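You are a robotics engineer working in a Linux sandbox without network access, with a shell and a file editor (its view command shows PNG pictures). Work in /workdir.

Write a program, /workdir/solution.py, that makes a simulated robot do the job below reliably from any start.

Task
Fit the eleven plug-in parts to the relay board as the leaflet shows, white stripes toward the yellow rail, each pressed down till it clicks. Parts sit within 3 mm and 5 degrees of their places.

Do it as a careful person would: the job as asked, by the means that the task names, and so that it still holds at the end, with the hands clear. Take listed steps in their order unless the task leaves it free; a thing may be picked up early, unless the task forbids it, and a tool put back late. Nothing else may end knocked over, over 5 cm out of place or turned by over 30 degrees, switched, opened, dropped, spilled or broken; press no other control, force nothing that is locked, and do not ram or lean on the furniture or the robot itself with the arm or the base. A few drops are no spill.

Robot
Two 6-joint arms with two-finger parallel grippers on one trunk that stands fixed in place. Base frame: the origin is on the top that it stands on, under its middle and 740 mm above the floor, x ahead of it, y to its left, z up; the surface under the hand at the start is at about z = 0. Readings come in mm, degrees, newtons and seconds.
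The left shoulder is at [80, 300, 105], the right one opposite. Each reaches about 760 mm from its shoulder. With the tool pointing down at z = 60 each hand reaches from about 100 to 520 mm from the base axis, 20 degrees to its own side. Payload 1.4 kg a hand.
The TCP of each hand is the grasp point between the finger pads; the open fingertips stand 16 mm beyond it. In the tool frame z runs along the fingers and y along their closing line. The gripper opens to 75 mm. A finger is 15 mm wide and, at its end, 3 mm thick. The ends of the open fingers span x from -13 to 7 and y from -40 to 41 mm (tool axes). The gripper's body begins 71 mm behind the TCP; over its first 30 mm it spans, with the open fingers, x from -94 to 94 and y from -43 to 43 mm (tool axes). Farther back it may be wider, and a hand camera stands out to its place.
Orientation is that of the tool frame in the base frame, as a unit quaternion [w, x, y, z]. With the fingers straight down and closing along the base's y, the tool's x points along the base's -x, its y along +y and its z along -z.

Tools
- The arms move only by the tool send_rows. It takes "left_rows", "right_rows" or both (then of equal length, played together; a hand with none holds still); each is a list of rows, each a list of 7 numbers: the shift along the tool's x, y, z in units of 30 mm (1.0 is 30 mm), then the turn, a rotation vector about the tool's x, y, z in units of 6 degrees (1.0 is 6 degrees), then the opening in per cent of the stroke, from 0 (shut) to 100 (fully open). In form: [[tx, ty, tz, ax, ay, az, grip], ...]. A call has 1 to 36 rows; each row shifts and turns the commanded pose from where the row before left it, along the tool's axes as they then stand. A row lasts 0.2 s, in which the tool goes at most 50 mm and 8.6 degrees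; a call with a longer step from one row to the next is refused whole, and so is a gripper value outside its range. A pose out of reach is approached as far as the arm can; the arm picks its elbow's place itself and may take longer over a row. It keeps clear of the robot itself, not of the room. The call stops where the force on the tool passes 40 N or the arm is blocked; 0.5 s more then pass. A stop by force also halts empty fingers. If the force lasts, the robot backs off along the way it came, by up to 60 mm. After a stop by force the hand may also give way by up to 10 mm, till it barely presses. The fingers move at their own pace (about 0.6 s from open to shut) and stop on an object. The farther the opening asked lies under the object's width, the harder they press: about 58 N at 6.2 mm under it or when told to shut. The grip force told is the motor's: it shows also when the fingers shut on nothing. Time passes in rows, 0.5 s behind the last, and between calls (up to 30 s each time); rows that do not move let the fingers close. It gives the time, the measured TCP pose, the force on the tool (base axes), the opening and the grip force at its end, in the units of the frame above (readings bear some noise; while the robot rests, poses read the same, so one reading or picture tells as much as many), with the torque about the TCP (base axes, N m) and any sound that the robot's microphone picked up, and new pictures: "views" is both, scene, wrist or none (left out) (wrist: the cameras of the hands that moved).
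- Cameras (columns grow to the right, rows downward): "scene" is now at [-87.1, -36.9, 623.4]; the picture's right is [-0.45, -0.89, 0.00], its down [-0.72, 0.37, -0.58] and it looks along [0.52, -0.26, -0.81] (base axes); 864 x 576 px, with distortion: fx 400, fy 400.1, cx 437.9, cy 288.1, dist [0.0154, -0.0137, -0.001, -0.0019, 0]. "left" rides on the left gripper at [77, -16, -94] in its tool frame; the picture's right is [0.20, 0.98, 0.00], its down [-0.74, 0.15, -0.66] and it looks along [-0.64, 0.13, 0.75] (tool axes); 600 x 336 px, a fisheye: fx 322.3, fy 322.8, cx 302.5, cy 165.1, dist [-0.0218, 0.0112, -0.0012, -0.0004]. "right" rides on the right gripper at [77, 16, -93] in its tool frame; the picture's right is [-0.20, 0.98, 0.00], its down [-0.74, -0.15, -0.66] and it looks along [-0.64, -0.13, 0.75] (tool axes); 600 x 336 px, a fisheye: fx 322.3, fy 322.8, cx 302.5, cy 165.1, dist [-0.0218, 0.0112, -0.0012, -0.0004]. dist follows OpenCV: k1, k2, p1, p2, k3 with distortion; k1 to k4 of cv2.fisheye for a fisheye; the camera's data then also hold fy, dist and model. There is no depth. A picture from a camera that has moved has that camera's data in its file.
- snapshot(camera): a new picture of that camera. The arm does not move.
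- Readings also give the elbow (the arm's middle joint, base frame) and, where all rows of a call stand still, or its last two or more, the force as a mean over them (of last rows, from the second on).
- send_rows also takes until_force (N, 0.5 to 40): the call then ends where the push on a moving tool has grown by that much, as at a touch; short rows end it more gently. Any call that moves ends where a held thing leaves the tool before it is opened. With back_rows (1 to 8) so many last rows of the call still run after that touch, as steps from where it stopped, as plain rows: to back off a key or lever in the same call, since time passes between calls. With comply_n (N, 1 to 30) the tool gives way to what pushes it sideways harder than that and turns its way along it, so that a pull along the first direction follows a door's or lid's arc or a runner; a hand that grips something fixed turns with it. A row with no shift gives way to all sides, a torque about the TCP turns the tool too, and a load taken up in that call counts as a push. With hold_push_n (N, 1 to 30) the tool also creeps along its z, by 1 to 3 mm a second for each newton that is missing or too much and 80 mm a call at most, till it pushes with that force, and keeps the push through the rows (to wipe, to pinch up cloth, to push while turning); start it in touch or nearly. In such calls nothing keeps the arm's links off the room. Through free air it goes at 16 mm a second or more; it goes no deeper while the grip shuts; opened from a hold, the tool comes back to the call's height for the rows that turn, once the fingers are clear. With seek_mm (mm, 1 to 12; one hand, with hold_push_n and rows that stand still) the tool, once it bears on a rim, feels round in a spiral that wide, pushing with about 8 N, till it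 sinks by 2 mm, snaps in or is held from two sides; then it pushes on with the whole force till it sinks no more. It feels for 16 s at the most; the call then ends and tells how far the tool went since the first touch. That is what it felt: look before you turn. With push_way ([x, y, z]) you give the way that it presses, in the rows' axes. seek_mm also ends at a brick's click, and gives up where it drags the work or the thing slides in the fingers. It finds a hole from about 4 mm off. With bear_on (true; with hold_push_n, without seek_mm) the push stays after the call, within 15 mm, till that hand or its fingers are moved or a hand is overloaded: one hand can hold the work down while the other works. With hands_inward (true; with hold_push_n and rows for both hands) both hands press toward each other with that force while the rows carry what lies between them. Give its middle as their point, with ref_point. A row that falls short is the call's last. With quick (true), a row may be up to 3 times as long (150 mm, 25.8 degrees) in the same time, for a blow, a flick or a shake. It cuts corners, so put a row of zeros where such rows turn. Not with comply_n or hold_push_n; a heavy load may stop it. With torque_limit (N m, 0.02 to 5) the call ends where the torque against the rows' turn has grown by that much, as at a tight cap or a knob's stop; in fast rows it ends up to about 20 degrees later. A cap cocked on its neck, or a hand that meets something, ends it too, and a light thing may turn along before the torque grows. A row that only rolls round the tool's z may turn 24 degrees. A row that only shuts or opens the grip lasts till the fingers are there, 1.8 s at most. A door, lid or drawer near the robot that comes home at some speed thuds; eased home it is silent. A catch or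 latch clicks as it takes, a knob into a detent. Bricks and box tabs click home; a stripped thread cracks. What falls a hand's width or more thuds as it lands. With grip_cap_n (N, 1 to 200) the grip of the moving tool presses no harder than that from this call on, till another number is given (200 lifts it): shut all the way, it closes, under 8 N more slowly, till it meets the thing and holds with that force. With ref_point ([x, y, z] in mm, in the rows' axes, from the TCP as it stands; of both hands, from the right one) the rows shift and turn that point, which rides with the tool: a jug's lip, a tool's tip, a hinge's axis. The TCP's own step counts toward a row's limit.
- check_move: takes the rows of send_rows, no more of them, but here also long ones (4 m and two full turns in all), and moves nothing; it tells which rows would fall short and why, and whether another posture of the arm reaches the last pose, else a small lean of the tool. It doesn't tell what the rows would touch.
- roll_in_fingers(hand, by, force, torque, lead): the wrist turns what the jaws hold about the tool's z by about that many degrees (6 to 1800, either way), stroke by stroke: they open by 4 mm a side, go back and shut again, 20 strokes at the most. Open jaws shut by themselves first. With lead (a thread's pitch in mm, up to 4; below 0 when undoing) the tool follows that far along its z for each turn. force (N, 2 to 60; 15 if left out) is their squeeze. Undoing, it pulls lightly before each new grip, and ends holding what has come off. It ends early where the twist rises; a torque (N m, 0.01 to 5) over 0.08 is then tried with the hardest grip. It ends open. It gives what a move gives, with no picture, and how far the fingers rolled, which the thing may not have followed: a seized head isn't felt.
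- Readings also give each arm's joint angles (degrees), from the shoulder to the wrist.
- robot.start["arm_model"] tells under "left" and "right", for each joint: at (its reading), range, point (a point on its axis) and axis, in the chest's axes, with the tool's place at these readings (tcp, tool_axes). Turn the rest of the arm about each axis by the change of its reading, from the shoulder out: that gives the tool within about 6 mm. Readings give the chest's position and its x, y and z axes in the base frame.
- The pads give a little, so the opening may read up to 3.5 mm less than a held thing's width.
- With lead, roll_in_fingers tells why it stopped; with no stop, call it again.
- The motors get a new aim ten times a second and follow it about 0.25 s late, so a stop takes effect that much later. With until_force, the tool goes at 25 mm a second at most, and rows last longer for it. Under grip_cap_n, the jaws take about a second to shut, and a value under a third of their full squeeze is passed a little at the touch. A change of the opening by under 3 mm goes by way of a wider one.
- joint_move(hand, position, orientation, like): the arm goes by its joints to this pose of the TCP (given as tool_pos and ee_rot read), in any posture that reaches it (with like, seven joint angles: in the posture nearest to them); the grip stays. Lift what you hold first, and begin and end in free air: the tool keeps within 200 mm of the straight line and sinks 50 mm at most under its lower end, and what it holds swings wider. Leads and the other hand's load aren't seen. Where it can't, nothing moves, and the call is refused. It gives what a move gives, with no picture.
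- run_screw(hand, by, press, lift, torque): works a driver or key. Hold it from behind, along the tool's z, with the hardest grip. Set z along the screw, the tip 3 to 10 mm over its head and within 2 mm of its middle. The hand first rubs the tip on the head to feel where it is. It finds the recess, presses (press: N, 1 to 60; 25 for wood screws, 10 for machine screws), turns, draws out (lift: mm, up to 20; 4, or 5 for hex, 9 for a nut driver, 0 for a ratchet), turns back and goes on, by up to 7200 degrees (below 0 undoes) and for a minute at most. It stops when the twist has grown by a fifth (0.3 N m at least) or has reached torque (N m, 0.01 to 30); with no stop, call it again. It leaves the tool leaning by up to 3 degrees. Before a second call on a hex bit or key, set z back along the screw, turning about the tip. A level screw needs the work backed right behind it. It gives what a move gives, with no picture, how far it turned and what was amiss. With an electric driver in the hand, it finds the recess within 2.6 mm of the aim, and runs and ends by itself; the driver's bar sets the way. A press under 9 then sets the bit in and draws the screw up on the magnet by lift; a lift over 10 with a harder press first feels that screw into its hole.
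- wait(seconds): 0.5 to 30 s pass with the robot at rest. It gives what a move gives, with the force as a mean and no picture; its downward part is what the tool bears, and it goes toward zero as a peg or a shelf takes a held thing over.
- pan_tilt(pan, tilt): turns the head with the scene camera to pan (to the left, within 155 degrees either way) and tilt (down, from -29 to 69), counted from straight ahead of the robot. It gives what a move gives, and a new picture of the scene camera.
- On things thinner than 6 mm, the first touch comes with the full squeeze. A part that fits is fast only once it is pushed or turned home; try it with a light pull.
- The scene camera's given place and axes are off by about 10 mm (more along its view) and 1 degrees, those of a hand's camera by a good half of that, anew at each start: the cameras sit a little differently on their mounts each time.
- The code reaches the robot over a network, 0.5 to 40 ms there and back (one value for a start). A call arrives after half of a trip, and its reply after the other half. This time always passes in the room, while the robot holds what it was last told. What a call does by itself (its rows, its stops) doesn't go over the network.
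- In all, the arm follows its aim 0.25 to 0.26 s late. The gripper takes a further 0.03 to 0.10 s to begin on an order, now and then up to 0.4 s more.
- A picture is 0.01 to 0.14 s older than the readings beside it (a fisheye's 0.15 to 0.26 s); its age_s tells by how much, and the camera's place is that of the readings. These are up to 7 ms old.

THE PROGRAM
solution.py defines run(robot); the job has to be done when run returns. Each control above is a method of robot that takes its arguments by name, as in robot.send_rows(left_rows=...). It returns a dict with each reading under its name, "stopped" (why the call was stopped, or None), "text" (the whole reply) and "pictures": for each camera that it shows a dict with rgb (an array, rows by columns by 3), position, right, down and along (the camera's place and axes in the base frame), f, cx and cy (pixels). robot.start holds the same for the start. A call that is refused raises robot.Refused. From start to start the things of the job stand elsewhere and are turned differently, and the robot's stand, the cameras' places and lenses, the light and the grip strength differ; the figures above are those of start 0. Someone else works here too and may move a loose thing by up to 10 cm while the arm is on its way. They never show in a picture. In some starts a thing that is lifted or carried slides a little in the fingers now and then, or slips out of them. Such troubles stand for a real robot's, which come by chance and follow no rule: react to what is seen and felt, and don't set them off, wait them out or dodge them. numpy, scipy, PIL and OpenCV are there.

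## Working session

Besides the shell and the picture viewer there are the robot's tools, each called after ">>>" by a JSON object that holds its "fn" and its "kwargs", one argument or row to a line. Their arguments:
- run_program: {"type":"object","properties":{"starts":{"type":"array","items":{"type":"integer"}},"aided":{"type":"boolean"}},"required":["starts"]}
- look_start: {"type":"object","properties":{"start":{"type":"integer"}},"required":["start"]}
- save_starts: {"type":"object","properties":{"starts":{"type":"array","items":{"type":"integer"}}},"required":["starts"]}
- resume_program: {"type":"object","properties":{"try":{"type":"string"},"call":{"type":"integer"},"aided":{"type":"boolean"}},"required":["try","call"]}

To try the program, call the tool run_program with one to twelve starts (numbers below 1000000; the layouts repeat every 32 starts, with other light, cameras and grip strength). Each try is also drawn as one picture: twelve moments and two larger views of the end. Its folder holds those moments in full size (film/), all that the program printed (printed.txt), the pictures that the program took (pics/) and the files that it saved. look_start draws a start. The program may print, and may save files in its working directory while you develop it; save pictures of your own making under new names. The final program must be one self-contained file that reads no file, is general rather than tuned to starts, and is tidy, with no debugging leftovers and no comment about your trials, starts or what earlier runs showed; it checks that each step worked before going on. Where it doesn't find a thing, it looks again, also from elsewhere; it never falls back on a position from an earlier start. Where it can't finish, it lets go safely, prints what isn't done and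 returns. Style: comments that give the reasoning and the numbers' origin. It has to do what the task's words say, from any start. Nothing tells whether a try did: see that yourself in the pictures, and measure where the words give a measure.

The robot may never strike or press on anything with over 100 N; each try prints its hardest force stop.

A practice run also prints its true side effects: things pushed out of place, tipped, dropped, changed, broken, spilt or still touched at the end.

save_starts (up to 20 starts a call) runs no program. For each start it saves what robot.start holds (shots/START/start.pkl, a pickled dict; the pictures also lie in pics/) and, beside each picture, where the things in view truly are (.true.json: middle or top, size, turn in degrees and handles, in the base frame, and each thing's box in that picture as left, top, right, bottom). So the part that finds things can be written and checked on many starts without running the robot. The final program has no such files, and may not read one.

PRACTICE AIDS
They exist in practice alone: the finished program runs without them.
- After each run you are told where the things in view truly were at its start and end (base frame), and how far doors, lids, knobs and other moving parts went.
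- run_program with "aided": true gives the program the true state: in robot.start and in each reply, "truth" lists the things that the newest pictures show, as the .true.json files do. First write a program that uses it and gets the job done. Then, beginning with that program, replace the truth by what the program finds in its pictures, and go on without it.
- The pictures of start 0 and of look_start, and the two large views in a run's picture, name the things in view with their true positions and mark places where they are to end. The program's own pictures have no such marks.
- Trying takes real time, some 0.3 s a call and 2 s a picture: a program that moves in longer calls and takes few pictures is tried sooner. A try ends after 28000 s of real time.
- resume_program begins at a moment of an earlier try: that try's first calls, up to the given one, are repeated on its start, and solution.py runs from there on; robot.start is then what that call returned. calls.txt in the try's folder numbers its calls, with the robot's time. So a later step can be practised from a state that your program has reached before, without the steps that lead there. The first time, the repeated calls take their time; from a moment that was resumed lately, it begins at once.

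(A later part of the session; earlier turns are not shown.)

```bash
cd /workdir; cat src/82* src/60*
```

```text
# ------------------------------------------------------------------------------- the job

class Job(Hands):
    """Fits the parts one by one, in the leaflet's order."""

    def __init__(self, robot):
        super().__init__(robot)
        # Grasps that were tried to no avail, by kind: the arm, and the tool's pose.
        self.failures = collections.defaultdict(list)

    def prepare(self):
        """Find the fixtures, calibrate the arm that has the board, and spot the parts."""
        pictures = self.robot.start["pictures"]
        picture = self.develop(pictures["scene"])
        for hand, arm in self.arms.items():
            self.sight_fingers(self.develop(pictures[hand], arm))
        for heading in (0, -35, 35, -70, 70, None):
            if self.find_fixtures(picture):
                break
            if heading is None:
                raise Setback("the board or the leaflet is not to be seen")
            picture = self.overlook(400 * about_z(heading)[:, 0])
        self.look_round()
        self.make_ready(self.fitter)
        self.board.doubt = 1.0
        for block in self.look_round():
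            self.look_down(self.fitter, block.middle)

    def make_ready(self, arm):
        if arm not in self.calibrated:
            self.calibrate(arm, 7 if arm is self.fitter else 5)
            self.calibrated.add(arm)

    # ---- finding

    def known(self, kind):
        """A part of this kind whose pose is known, after looking at the spots of its colour."""
        for _ in range(8):
            parts = [part for part in self.parts if part.kind is kind]
            spots = [spot for spot in self.spots if spot.colour == kind.colour]
            if parts or not spots:
                break
            self.examine(min(spots, key=lambda spot: np.linalg.norm(spot.middle - self.fitter.tool[:3, 3])))
        return parts[0] if parts else None

    def examine(self, spot):
        for arm in sorted(self.arms.values(), key=lambda arm: arm is not self.nearest_arm(spot.middle)):
            if np.linalg.norm(spot.middle - arm.base) < 800:
                self.make_ready(arm)
                part = self.inspect(spot, arm)
                if part or not self.seen_unclearly:
                    return part
        self.forget_spots(spot.colour, spot.middle)
        return None

    def find(self, kind):
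        """A part of this kind. Failing that, look round with the head, and then with the hands at
        all that the head cannot see to be bare bench."""
        part = self.known(kind)
        if not part:
            self.look_round()
            part = self.known(kind)
        hidden = BENCH_GRID[self.on_bench(BENCH_GRID) & ~self.clear_now]
        while not part and len(hidden) > 12:
            crowd = [len(near) for near in KDTree(hidden).query_ball_point(hidden, 90)]
            point = hidden[np.argmax(crowd)]
            arm = self.nearest_arm(point)
            self.make_ready(arm)
            picture = self.look_down(arm, point)
            distances = np.linalg.norm(hidden - point, axis=1)
            looked_at = np.array([distance < 60 or distance < 130 and bool(picture and self.unhidden(picture, other + 12 * UP))
                                  for other, distance in zip(hidden, distances)])
            hidden, part = hidden[~looked_at], self.known(kind)
        if not part:
            raise Missing(f"no {kind.name} is to be found")
        return part

    # ---- bringing a part to its socket

    def seats(self, name, kind):
        seat = self.board.pose @ seat_of(name, kind)[0]
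        return np.array([seat] if kind.striped else [seat, seat @ pose(about_z(180))])

    def shunned(self, arm, kind, tools):
        """A cost for grasps that are like ones that have failed."""
        costs = np.zeros(len(tools))
        for hand, tool in self.failures[kind]:
            turned = np.abs(tools[:, :3, :3] - tool[:3, :3]).sum((1, 2))
            costs += (hand is arm) * 4 * np.exp(-turned / 1.5) * (np.linalg.norm(tools[:, :3, 3] - tool[:3, 3], axis=1) < 50)
        return costs

    def advance(self, name, part):
        """One step with a part: into its socket, or to where that is easier."""
        kind = part.kind
        for spot in [spot for spot in self.spots if np.linalg.norm(spot.middle - part.middle) < 75]:
            if spot in self.spots:
                self.examine(spot)
        if part not in self.parts:
            return
        plan = Plan(self, kind, self.seats(name, kind), [part])
        tools = part.pose @ plan.grasps.frames
        picks = plan.picks(part, lambda arm: self.shunned(arm, kind, tools) + (arm is not self.fitter))
        for _, arm, index in picks[:25]:
            if self.can_reach(arm, plan.rooms[arm], tools[index], plan.grasps.widths[index] + 6):
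                self.failures[kind].append((arm, tools[index]))
                self.pick(arm, part, plan.grasps.frames[index], plan.grasps.widths[index])
                return self.deliver(arm, name, plan, plan.grasps.seating[index])
        return self.shift_roughly(part, plan.rooms)

    def can_reach(self, arm, room, tool, opening):
        hover = way_out(room, tool, opening)
        if hover is not None and self.can_go(arm, arm.postures_for(hover), opening):
            self.make_ready(arm)
            return True
        return False

    def shift_roughly(self, part, rooms):
        """Fetch or drag a part that no proper grasp can take where it lies."""
        kind, options = part.kind, []
        for arm, room in rooms.items():
            found = rough_grasps(room, part)
            shunned = self.shunned(arm, kind, np.array([tool for _, tool, _ in found]).reshape(-1, 4, 4))
            options += [(cost + extra, arm, tool, width, None) for (cost, tool, width), extra in zip(found, shunned)]
            for rank, shift in enumerate(drag_shifts(room, part)[:12:3]):
                tools = np.array(drag_touches(room, part, shift)).reshape(-1, 4, 4)
                costs = 5 + rank / 2 + np.arange(len(tools)) / 40 + self.shunned(arm, kind, tools)
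                options += [(cost, arm, tool, 0.0, shift) for cost, tool in zip(costs, tools)]
        for _, arm, tool, width, shift in sorted(options, key=lambda option: option[0])[:150]:
            if self.can_reach(arm, rooms[arm], tool, width and width + 3):
                self.failures[kind].append((arm, tool))
                if shift is not None:
                    return self.drag(arm, part, tool, shift)
                self.pick(arm, part, inverse(part.pose) @ tool, width, rough=True)
                return self.put_aside(arm)
        self.lose(part)
        raise Setback(f"no way to get at the {kind.name}")

    def deliver(self, arm, name, plan, may_seat):
        load = arm.load
        self.look_at_load(arm)
        for is_seat, frame in plan.destinations(arm, load, may_seat):
            tool = frame @ inverse(load.in_tool)
            hover = shifted(tool, 32 * UP) if is_seat else way_out(plan.rooms[arm], tool, load.width, load)
            if hover is not None and self.can_go(arm, arm.postures_for(hover)):
                if not is_seat:
                    return self.set_down(arm, frame)
                self.go(arm, arm.postures_for(hover))
                return self.insert(arm, name, inverse(self.board.pose) @ frame)
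        raise Setback(f"the {load.kind.name} cannot go anywhere as it is held")

    # ---- plugging in

    def aim(self, arm, seat):
        """The tool's pose when the load is home, from one picture of both load and socket."""
        picture = self.look_at_load(arm)
        others = [*self.bodies([self.board]), arm.load.body(picture.tool)]
        fit = Fit([picture], BOARD, self.board.pose, stiffness(2.5, 0.8), (8, 5, 3, 2, 2), others,
                  pivot=apply(self.board.pose, seat[:3, 3]))
        target = (fit.pose if fit.share > 0.3 else self.board.pose) @ seat @ inverse(arm.load.in_tool)
        if hold_costs(self.room(arm), shifted(target, 2 * UP)[None], arm.load.width, 0.5)[0] == np.inf:
            raise Setback(f"the {arm.load.kind.name} cannot be seated as it now sits")
        return target

    def insert(self, arm, name, seat):
        """Plug the load into its socket, from above it, till it clicks."""
        load = arm.load
        arm.slide(shifted(self.aim(arm, seat), 19 * UP), rest=1)
        for _ in range(3):
            target = self.aim(arm, seat)
            arm.slide(shifted(target, 16 * UP), rest=1)
            arm.settle(shifted(target, 13 * UP), 1.0)
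            arm.slide(shifted(target, 9 * UP), 2, rest=1)
            if self.push_home(arm, target):
                break
            arm.slide(shifted(target, 20 * UP), 6, rest=1)
        else:
            self.leave(arm)
            raise Setback(f"the {load.kind.name} does not go into {name}")
        arm.load = None
        arm.send([], opening=load.width + 7, rest=1)
        self.leave(arm)
        self.fitted[name] = Thing(load.kind, load.kind.shape, self.board.pose @ seat, doubt=0.5)

    def push_home(self, arm, target):
        """Let the pins feel for their slots, then press harder and harder. True at the click."""
        pins, arm.sounds = arm.load.in_tool[:3, 3], ""
        start = shifted(target, 7 * UP)
        arm.bear([start], [-3 * UP], pins, rest=2)
        for sideways in (1.6, 2.4, 3.2):
            # Against the friction of pins and joints, 2.4 N move the part about 3 mm.
            angles = np.radians(np.arange(30, 361, 30))
            circle = np.c_[sideways * np.cos(angles), sideways * np.sin(angles), np.full(12, -3)]
            arm.bear([start] * 13, [*circle, -3 * UP], pins)
            self.check_grip(arm)
            here = arm.tool
            for force in (7, 12, 17, 22, 27):
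                if "snap" in arm.sounds:
                    break
                before = arm.tool[2, 3]
                arm.bear([shifted(here, (target[2, 3] + 1 - here[2, 3]) * UP)], [-force * UP], pins)
                # Pins that stand on the socket's floor are not forced.
                if force >= 12 and arm.tool[2, 3] > max(before - 1, target[2, 3] + 5):
                    break
            if "snap" in arm.sounds:
                return True
        return False

    # ---- the whole

    def tidy_hands(self):
        """After a setback, nothing stays in the fingers."""
        for arm in self.arms.values():
            for _ in range(3):
                if arm.load:
                    try:
                        self.check_grip(arm)
                        self.put_aside(arm)
                    except Setback as setback:
                        print(f"setback: {setback}")

    def fit(self, name, kind):
        for _ in range(16):
            try:
                self.advance(name, self.find(kind))
            except Missing:
                raise
            except Setback as setback:
                print(f"setback at {name}: {setback}")
                self.tidy_hands()
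            if name in self.fitted:
                self.failures[kind].clear()
                return
        raise Setback(f"the {kind.name} could not be fitted")

    def work(self):
        self.prepare()
        for step in STEPS:
            for name, kind in step.items():
                try:
                    self.fit(name, KINDS[kind])
                except Setback as setback:
                    print(f"{name} is not done: {setback}")
        for arm in self.arms.values():
            if not arm.parked:
                self.park(arm)


def run(robot):
    Job(robot).work()

# --------------------------------------------------------------------- the work place

class Setback(Exception):
    """A step did not work out; the caller may try another way."""


class Missing(Setback):
    """A part is nowhere to be seen."""


def attitude(pitch, tilt, spin):
    """Tool axes at heading 0: fingers pitched outward, tilted sideways, and spun about themselves."""
    return about_y(-pitch) @ about_x(tilt) @ np.diag([-1.0, 1, -1]) @ about_z(spin)


ATTITUDES = np.array([attitude(*angles) for angles in itertools.product(
    range(-30, 76, 15), range(-45, 46, 15), range(-110, 111, 22))])
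LEANING = np.array([attitude(pitch, 0, spin) for pitch in (-42, -20, 0, 25, 45) for spin in (-90, 0, 90)])
BENCH_GRID = np.stack(np.meshgrid(np.arange(-100, 950, 10.0), np.arange(-1100, 800, 10.0), 0.0,
                                  indexing="ij"), -1)[:, :, 0]


def arm_blocks(arm, posture):
    tool, joints, _ = arm.chain(posture)
    return ([post(*arm.base[:2], 48, 165), Block(tool, (-94, -62, -100), (5, 62, 16), 3),
             rod(joints[5], apply(tool, (-44, 0, -100)), 42),
             rod(apply(tool, (-20, 0, -125)), apply(tool, palm_spheres(arm.hand)[-1, :3]), 22)]
            + [rod(joints[i], joints[i + 1], 48) for i in (1, 2, 3)])


class Cell:
    """The robot together with what it has seen of its work place."""

    # No part stands higher than this (a relay is 38 mm tall); the hands travel above it.
    PART_HEIGHT = 40.0

    def __init__(self, robot):
        self.robot = robot
        self.arms = {hand: Arm(robot, hand) for hand in BASES}
        self.survey = Survey(self.arms)
        self.tints, self.bare = {}, np.zeros(BENCH_GRID.shape[:2], bool)
        self.board = self.leaflet = self.wall = None
        self.clear_now, self.seen_unclearly, self.calibrated = self.bare, False, set()
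        self.kitting, self.spots, self.parts, self.fitted = [], [], [], {}

    # ---- pictures

    def develop(self, data, arm=None):
        """A camera's data as a picture with a calibrated pose and balanced colours."""
        picture = Picture(data, arm)
        self.survey.place(picture)
        if self.tints.get(picture.camera) is None:
            # The strip between the arms' bases is bench; the scene camera then shows the rest.
            x, y = BENCH_GRID[..., 0], BENCH_GRID[..., 1]
            bench = self.bare if arm else (x > 85) & (x < 330) & (np.abs(y) < 260)
            self.tints[picture.camera] = picture.bench_tint(BENCH_GRID[bench])
        tint = self.tints[picture.camera]
        picture.balance(log_chroma(BENCH_COLOUR) if tint is None else tint)
        if not arm:
            pixels = picture.project(BENCH_GRID)
            picture.bare = picture.shows(pixels) & (likeness(picture.sample(picture.rgb, pixels), "bench") > 0.5)
            self.bare |= picture.bare
        return picture

    def snap(self, arm):
        """A picture of a hand's camera. Each sight of the board improves the calibration."""
        arm.come_to_rest()
        picture = self.develop(self.robot.snapshot(camera=arm.hand)["pictures"][arm.hand], arm)
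        corners = apply(self.board.pose, BOARD.corners)
        in_view = picture.shows(picture.project(corners)) & ((corners - picture.eye) @ picture.pose[:3, 2] > 0)
        if arm in self.calibrated and not arm.load and in_view.mean() > 0.25:
            fit = Fit([picture], BOARD, self.board.pose, stiffness(5, 1), (10, 7, 4, 2, 2), self.bodies([self.board]))
            if fit.share > 0.5 and fit.matched > 120:
                self.survey.add(picture, fit, self.board)
                self.survey.solve([picture], wary=True)
        return picture

    def overlook(self, point):
        """A picture of the scene camera, turned toward a point on the bench."""
        tilt = np.degrees(np.arctan2(620, np.hypot(*point[:2]) + 85))
        reply = self.robot.pan_tilt(pan=float(heading_of(point)), tilt=float(min(tilt, 68)))
        return self.develop(reply["pictures"]["scene"])

    # ---- obstacles

    def obstacles(self, arm, without=(), alone=False):
        """Blocks for all that stands on the bench, the wall, and the rest of the robot. `alone`
        takes the other arm to be drawn back by then."""
        board, leaflet, doubt = self.board.pose, self.leaflet.pose, self.leaflet.doubt
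        neck = twisted(np.eye(4), self.survey.stands["scene"], np.zeros(3))
        blocks = [post(*neck[:2, 3], 56, 60), post(*neck[:2, 3], 32, 130), rod(*apply(neck, [(0, 0, 96), (-178, 0, 600)]), 26),
                  *(Block(pose(each.stand[:3, :3], each.base), (-38, -102, -50), (38, 102, 20))
                    for each in self.arms.values()),
                  Block(board, (-1500, self.wall, -100), (1500, self.wall + 500, 1500), 12),
                  Block(leaflet @ CARD, (-210, 0, 0), (210, 12, 296), doubt),
                  Block(leaflet, (-210 - doubt, -96.5, -50), (210 + doubt, 96.5 + doubt, 3)),
                  Block(leaflet, (-100, 0, 0), (100, 96.5, 200), doubt)]
        sideways = np.array([1, 1, 0]) * self.board.doubt
        blocks += [Block(board, low - sideways, high + sideways) for low, high in BOARD_LIMITS]
        blocks += [thing.block() for thing in (*self.kitting, *self.parts, *self.fitted.values(), *self.spots)
                   if thing not in without]
        for other in self.arms.values():
            if other is not arm:
                blocks += arm_blocks(other, PARKED[other.hand] if alone else other.posture)
        return blocks

    def bodies(self, without=()):
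        return [thing.body for thing in (self.board, self.leaflet, *self.kitting, *self.parts, *self.fitted.values())
                if thing not in without]

    def ground(self, points):
        """Height of the flat surface under each point: bench, kitting block, plate or PCB."""
        heights = np.zeros(np.shape(points)[:-1])
        slabs = [(self.board.pose, (147, 90), 4), (self.board.pose, (125, 88), PCB_TOP)]
        for frame, half, top in slabs + [(block.pose, (85, 70), 12) for block in self.kitting]:
            local = np.abs((points[..., :2] - frame[:2, 3]) @ frame[:2, :2])
            heights = np.where((local[..., 0] < half[0]) & (local[..., 1] < half[1]), top, heights)
        return heights

    def room(self, arm, without=(), travel=False, alone=False):
        return Room(arm, self.obstacles(arm, without, alone) + [flat_top(self.PART_HEIGHT if travel else 0)])

    def bare_places(self):
        """Free places on the bench where the hands can stand in the most attitudes: one for
        each arm, and two for both."""
        inner = cv2.erode(self.bare.astype(np.uint8), np.ones((7, 7))) > 0
        points = BENCH_GRID[::3, ::3][inner[::3, ::3]]
        blocks = self.obstacles(None, alone=True)
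        free = gaps(blocks, points[:, None] + UP, np.zeros(1), 90).min(1)
        points, free = points[free > 40], free[free > 40]
        scopes = []
        for arm in self.arms.values():
            headings = np.array([about_z(heading_of(point - arm.base)) for point in points])
            tools = np.tile(np.eye(4), (len(points), len(LEANING), 1, 1))
            tools[..., :3, :3] = headings[:, None] @ LEANING
            tools[..., :3, 3] = points[:, None] + 14 * UP - 8 * tools[..., :3, 2]
            costs = hold_costs(self.room(arm, alone=True), tools, 30.0, 5)
            scopes.append((1 / costs).sum(1) * (1 + free / 90))
        places = []
        for scope in (*scopes, *[np.minimum(*scopes) + 0.1 * np.sqrt(np.prod(scopes, 0))] * 2):
            scope = scope * np.all([np.linalg.norm(points - place, axis=1) > 80 for place in places] + [scope > 0], 0)
            if scope.any():
                places.append(points[scope.argmax()])
        return places

    # ---- moving

    def way_to(self, arm, posture, opening=None, alone=False):
        wide = arm.load.width if arm.load else max(arm.opening if opening is None else opening, arm.width)
        if arm.spare(posture) < 0 or own_gaps(arm, posture[None], wide)[0] < 0:
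            return None
        room = self.room(arm, travel=True, alone=alone)
        return room.route(arm.posture, posture, wide, arm.load and arm.load.spheres)

    def can_go(self, arm, posture, opening=None):
        return self.way_to(arm, posture, opening, alone=True) is not None

    def go(self, arm, posture, opening=None):
        """Swing to a posture by a free way, and come to rest there."""
        for other in self.arms.values():
            if other is not arm and not other.parked:
                self.park(other)
        arm.parked = False
        for _ in range(3):
            way = self.way_to(arm, posture, opening)
            if way is None:
                raise Setback("no free way")
            arrived = arm.swing(way, opening=opening, rest=1)
            self.check_grip(arm)
            if arrived:
                return
            if arm.reply["stopped"]:
                break
        raise Setback(f"the {arm.hand} arm did not arrive: {arm.reply['stopped']}")

    def check_grip(self, arm):
        """If the part has left the fingers, it is sought under them."""
        load = arm.load
        if load and (arm.width < min(4, load.width - 5) or "left the" in (arm.reply["stopped"] or "")):
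            arm.load = None
            self.spots.append(Spot(load.kind.colour, arm.tool[:3, 3] * [1, 1, 0] + 12 * UP, 500))
            raise Setback(f"the {load.kind.name} has slipped out")

    def park(self, arm):
        way = self.room(arm, travel=True).route(arm.posture, PARKED[arm.hand], STROKE)
        if way is None or not arm.swing(way, opening=STROKE):
            raise Setback(f"the {arm.hand} arm cannot be drawn back")
        arm.parked = True

    def viewpoints(self, arm, point, distances, above=0.2):
        """Free postures in which the camera sees a point `above` (radians) the picture's middle,
        clear of the open fingers. Gives them with the unit vectors from the point to the camera,
        and with a merit for a near and open view."""
        mount = self.survey.mount(arm.hand)
        sight = mount[:3, :3] @ [0, -np.sin(above), np.cos(above)]
        axes = about_z(heading_of(point - arm.base)) @ ATTITUDES
        tools = np.tile(np.eye(4), (len(distances), len(axes), 1, 1))
        tools[..., :3, :3] = axes
        for row, distance in zip(tools, distances):
            row[:, :3, 3] = point - axes @ (mount[:3, 3] + distance * sight)
        tools = tools.reshape(-1, 4, 4)
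        postures, toward = arm.postures_for(tools), -tools[:, :3, :3] @ sight
        ranges = np.repeat(distances, len(axes))
        keep = np.flatnonzero((arm.spare(postures) > 7) & (toward[:, 2] > 0.3))
        # Close to the point the line of sight may graze things; it is less open then.
        blocks = [block for block in self.obstacles(arm, alone=True) if block.distance(point) > 2]
        lines = point + toward[keep, None] * np.linspace(20, 130, 12)[:, None]
        openness = gaps(blocks, lines, np.zeros(12), 15).min(1)
        free = (openness > 0) & (self.room(arm, travel=True, alone=True).clearance(postures[keep], STROKE) > 10)
        free &= own_gaps(arm, postures[keep], STROKE) > 16
        keep = keep[free]
        return postures[keep], toward[keep], 4 * openness[free] - 0.4 * ranges[keep]

    # ---- calibration

    def find_fixtures(self, picture):
        """Board, leaflet and wall from a scene picture. False if one of them does not show."""
        # A whole board scores 1.6 to 1.9 and a whole leaflet 1.4 to 1.8.
        if self.board is None:
            frame, score = find_pattern(picture, BOARD_PATTERN, np.array([350.0, -100]), 400,
                                        np.arange(-180, 180, 7.5))
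            if score < 1.0:
                return False
            self.board = Thing("board", BOARD, frame, doubt=15)
        fit = Fit([picture], BOARD, self.board.pose, stiffness(25, 2), (5, 4, 3, 2, 2))
        if fit.share > 0.4:
            self.survey.add(picture, fit, self.board)
            self.survey.solve([picture])
        yaws = heading_of(self.board.pose[:, 0]) + np.arange(-30, 31, 5)
        frame, score = find_pattern(picture, LEAFLET_PATTERN, apply(self.board.pose, (0, 270, 0)), 250, yaws)
        if score > 1.0:
            self.leaflet = Thing("leaflet", LEAFLET, frame, doubt=self.board.doubt + 8)
        if self.leaflet is None:
            return False
        # Where the wall's foot is hidden, take it to be right behind the leaflet.
        behind = apply(inverse(self.board.pose) @ self.leaflet.pose, (0, 96.5, 0))[1]
        self.wall = wall_distance(picture, self.board.pose) or self.wall or behind
        return True

    def sight_fingers(self, picture):
        """The fingers' outline tells how the camera sits on its mount. True if it was found."""
        fit = fit_fingers(picture)
        if fit.share > 0.4:
            self.survey.add(picture, fit)
            self.survey.solve([picture])
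        return fit.share > 0.4

    def sight_board(self, picture):
        """Fit the board in a hand's picture and add that to the survey; None if it fails."""
        others = self.bodies([self.board])
        prior = stiffness(20, 4)
        fit = Fit([picture], BOARD, self.board.pose, prior, (6, 4, 2, 2), others)
        if fit.share < 0.55:
            yaws = heading_of(self.board.pose[:, 0]) + np.arange(-12, 13, 4)
            frame, _ = find_pattern(picture, BOARD_PATTERN, self.board.pose[:3, 3], 70, yaws)
            again = Fit([picture], BOARD, frame, prior, (16, 12, 9, 6, 4, 3, 2, 2), others)
            fit = max(fit, again, key=lambda f: f.matched)
        if fit.share < 0.45 or fit.matched < 60:
            return None
        self.survey.add(picture, fit, self.board)
        self.survey.solve([picture])
        return fit

    def calibrate(self, arm, count):
        """Look at the board in postures that differ as much as they can."""
        postures, toward, merit = self.viewpoints(arm, apply(self.board.pose, (0, 0, PCB_TOP + 10)), (220, 290), 0.1)
        merit = 100 * toward[:, 2] + merit / 2
        used, seen = np.empty((0, 6)), 0
        while seen < count and len(used) < min(count + 4, len(postures)):
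            novelty = np.linalg.norm((postures[:, None] - used) * [2, 1, 1, 1, 1, 0.5], axis=2)
            posture = postures[np.argmax(merit + novelty.min(1, initial=200) * (seen > 0)
                                         - 1000 * (novelty < 15).any(1))]
            used = np.vstack([used, posture])
            self.go(arm, posture, STROKE)
            picture = self.snap(arm)
            if len(used) <= 2:
                self.sight_fingers(picture)
            seen += self.sight_board(picture) is not None
        return seen
```

```bash
cd /workdir; cat src/78*
```

```text
# ------------------------------------------------------------------------ handling parts

def in_axes(frame, information):
    """An information matrix that is given in a frame's axes, in those of the base."""
    axes = np.kron(np.eye(2), frame[:3, :3])
    return axes @ information @ axes.T


class Hands(Inventory):
    """Takes parts up and sets them down. Each step is aimed from a picture taken just before."""

    def approach(self, arm, target):
        """A slow straight move that ends at a touch. Gives how far it stayed short, in mm. The
        joints' friction alone can stop it once, so only a try that gains nothing is a touch."""
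        way = unit((target - arm.tool)[:3, 3])
        for _ in range(4):
            before = arm.tool
            arm.slide(target, 10, rest=1, until_force=13)
            short, gained = (target - arm.tool)[:3, 3] @ way, (arm.tool - before)[:3, 3] @ way
            if short < 1.2:
                return 0.0
            if gained < 0.7 and (arm.reply["stopped"] or arm.force @ way < -5):
                break
        arm.relax()
        return short

    def leave(self, arm, without=()):
        """Draw the hand out from between things."""
        room = self.room(arm, without)
        for distance in (40, 20):
            end = way_out(room, arm.tool, arm.width, arm.load, distance)
            if end is not None:
                return arm.slide(end, 14, rest=1)
        return arm.slide(shifted(arm.tool, -30 * arm.tool[:3, 2]), 10, rest=1)

    def recheck(self, picture, part):
        """Fit a part anew in a close picture. If it is not as it was, it becomes a spot again."""
        bodies = self.bodies([part])
        crop = Crop(picture, part.middle, part.kind.colour, bodies)
        moved = crop.likeliest(part.kind, part.pose, grid_in((-12, -12, 0), (12, 12, 0), 2), UP, (-6, 0, 6), part.middle)
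        guess = max((Guess(part.kind, start, part.resting, [crop], bodies, part.prior(2.5, 3, 1.2, 0.7))
                     for start in (part.pose, moved)), key=lambda guess: guess.filled + 1.5 * guess.fit.share)
        if guess.fit.share < 0.3 or guess.filled + 1.5 * guess.fit.share < 1.2:
            self.lose(part)
            self.notice(picture)
            raise Setback(f"the {part.kind.name} is not where it was")
        self.notice(picture, sure=part)
        return guess.pose

    def lose(self, part, shift=0.0):
        """The part has to be looked at again before anything more is done with it."""
        if part in self.parts:
            self.parts.remove(part)
        self.spots.append(Spot(part.kind.colour, part.middle + shift, 500))

    def reach_for(self, arm, part, tool, opening):
        """Bring the fingers to a pose at a part, aimed anew from 40 mm away. Gives the part's
        pose in the tool frame."""
        hover = way_out(self.room(arm, [part], alone=True), tool, opening)
        if hover is None:
            raise Setback("no straight way to the part")
        self.go(arm, arm.postures_for(hover), opening)
        way, grasp = hover[:3, 3] - tool[:3, 3], inverse(part.pose) @ tool
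        seen = self.recheck(self.snap(arm), part)
        tool = within_reach(arm, seen @ grasp)
        arm.slide(within_reach(arm, shifted(tool, 0.7 * way)), rest=1)
        short = self.approach(arm, tool)
        if short > 4:
            self.leave(arm, [part])
            self.lose(part)
            raise Setback(f"the fingers met something {short:.0f} mm early")
        arm.settle(shifted(tool, (short and short + 0.7) * unit(way)), 1.2)
        return inverse(arm.tool) @ seen

    def pick(self, arm, part, grasp, width, rough=False):
        """Take a part by a grasp (the tool's pose in the part's frame) and lift it."""
        room, tool = self.room(arm, [part], alone=True), part.pose @ grasp
        # Open as wide as leaves the fingers as far from other things as from the part.
        plays = np.array([8, 6, 4.5, 3, 2, 1.5])
        free = [room.gaps(arm.postures_for(tool[None]), width + 2 * play)[0] for play in plays]
        free = [gap[:-1].min() if gap[-1] > min(free[-1][-1], 1.5) - 0.3 else -1 for gap in free]
        opening = min(width + 2 * plays[np.argmax(np.minimum(free, plays))], STROKE)
        in_tool = self.reach_for(arm, part, tool, opening)
        arm.send([], opening=0, rest=1, grip_cap_n=25 if rough else 200)
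        # The pads give by up to 3.5 mm.
        if not (arm.width > 4 if rough else width - 4.5 < arm.width < width + 2.5):
            felt = arm.width
            arm.send([], opening=opening, rest=1)
            self.leave(arm, [part])
            self.lose(part)
            raise Setback(f"the fingers closed to {felt:.1f} mm, not {width:.1f}")
        self.parts.remove(part)
        arm.load = Load(part.kind, in_tool if rough else squared_up(in_tool, grasp), arm.width + 1 if rough else width)
        self.leave(arm)
        self.check_grip(arm)

    def sight_load(self, picture, load):
        """Find how the part now sits in the fingers. It can slide between the pads and turn about
        their closing line, but hardly in other ways. False if it is not made out."""
        kind, tool = load.kind, picture.tool
        expected, pivot = tool @ load.in_tool, apply(tool, (0, 0, 8))
        bodies = self.bodies()
        crop = Crop(picture, apply(expected, kind.shape.middle), kind.colour, bodies)
        slides = grid_in((-10, 0, -8), (10, 0, 12), 2) @ tool[:3, :3].T
        slid = crop.likeliest(kind, expected, slides, tool[:3, 1], range(-40, 41, 5), pivot)
        kept, moved = (Guess(kind, start, False, [crop], bodies, in_axes(tool, stiffness([s, 0.5, s], [1, 2 * s, 1])))
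                       for start, s in ((expected, 1.0), (slid, 3)))
        # The farther it would have slid, the more clearly that has to show.
        due = 1.04 + 0.004 * angle_of(inverse(expected) @ moved.pose) + 0.01 * np.linalg.norm(moved.middle - kept.middle)
        guess = moved if moved.merit > due * kept.merit and moved.fit.share > kept.fit.share - 0.02 else kept
        load.in_tool = inverse(tool) @ guess.pose
        return guess.filled + 1.5 * guess.fit.share > 0.65

    def look_at_load(self, arm):
        """A picture in which the load has been found anew."""
        self.check_grip(arm)
        picture = self.snap(arm)
        if abs(arm.width - arm.load.width + 1) > 3.5 or not self.sight_load(picture, arm.load):
            raise Setback(f"the {arm.load.kind.name} sits amiss in the fingers")
        return picture

    def set_down(self, arm, frame):
        """Set the load down in a pose, and see how it has come to rest."""
        load = arm.load
        hover = way_out(self.room(arm, alone=True), frame @ inverse(load.in_tool), load.width, load)
        if hover is None:
            raise Setback("no straight way down")
        self.go(arm, arm.postures_for(hover))
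        picture = self.look_at_load(arm)
        self.notice(picture, [load.body(picture.tool)])
        tool = frame @ inverse(load.in_tool)
        if hold_costs(self.room(arm), shifted(tool, 1.5 * UP)[None], load.width, 1)[0] == np.inf:
            raise Setback("the part cannot be set down as it now sits")
        arm.slide(shifted(tool, 7 * UP), 14, rest=1)
        part = self.lower_and_release(arm, tool)
        flat = laid_flat(load.kind, part.pose, self.ground)
        if flat is not None:
            part.pose, part.resting = flat, True
        part.pose = self.recheck(self.snap(arm), part)

    def lower_and_release(self, arm, tool):
        """Lower the load till it bears on the bench, and let go of it."""
        load = arm.load
        self.approach(arm, shifted(tool, -6 * UP))
        self.check_grip(arm)
        part = Thing(load.kind, load.kind.shape, arm.tool @ load.in_tool, False, 1.5)
        arm.load = None
        arm.send([], opening=load.width + 12, rest=1)
        self.leave(arm)
        self.parts.append(part)
        return part

    def put_aside(self, arm):
        """Set the load down on a bare place just as it hangs in the fingers."""
        load, room = arm.load, self.room(arm, alone=True)
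        # The fingers may also be brought nearer to upright, by turning about their closing line.
        axes = np.array([about_z(heading) @ turn(share * rotvec_of(turn_between(arm.tool[:3, 2], -UP))) @ arm.tool[:3, :3]
                         for share in (0, 0.3, 0.6, 1) for heading in range(0, 360, 15)])
        lowest = np.vstack([load.spheres, finger_spheres(load.width + 12)])
        heights = -(axes[:, 2] @ lowest[:, :3].T - lowest[:, 3]).min(1)
        tools = np.array([[pose(rotation, place + (height + 0.5) * UP) for rotation, height in zip(axes, heights)]
                          for place in self.bare_places()]).reshape(-1, len(axes), 4, 4)
        costs = hold_costs(room, tools, load.width, 6) + np.repeat([0, 3, 5, 6], 24)
        costs += np.linalg.norm(tools[..., :3, 3] - self.fitter.base, axis=-1) / 200
        for index in np.argsort(costs.ravel())[:30]:
            tool = tools.reshape(-1, 4, 4)[index]
            hover = way_out(room, tool, load.width, load) if costs.flat[index] < np.inf else None
            if hover is not None and self.can_go(arm, arm.postures_for(hover)):
                self.go(arm, arm.postures_for(hover))
                return self.lose(self.lower_and_release(arm, tool))
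        raise Setback("no place to put the part")

    def drag(self, arm, part, tool, shift):
        """Draw a part along the bench: the fingertips grip better on it than it does on the bench."""
        raised = shifted(tool, 3 * UP)
        self.reach_for(arm, part, raised, 0.0)
        start, tip = shifted(arm.tool, -3 * UP), (0, 0, FINGERTIP)
        shares = np.r_[0, 0, 0, np.linspace(0, 1, int(np.linalg.norm(shift) / 3))]
        arm.bear([shifted(start, share * shift) for share in shares], [-4 * UP + 2 * unit(shift) * (share > 0) for share in shares], tip)
        gone = (arm.tool - start)[:3, 3] * [1, 1, 0]
        self.leave(arm, [part])
        self.lose(part, gone)


def within_reach(arm, tool):
    """The pose itself, or one up to 6 mm nearer to the arm's base if that is needed."""
    inward = unit((arm.base - tool[:3, 3]) * [1, 1, 0])
    for distance in np.arange(0, 6.1, 0.5):
        if arm.spare(arm.postures_for(shifted(tool, distance * inward))) > 0.5:
            return shifted(tool, distance * inward)
    raise Setback("the part is out of reach")
```

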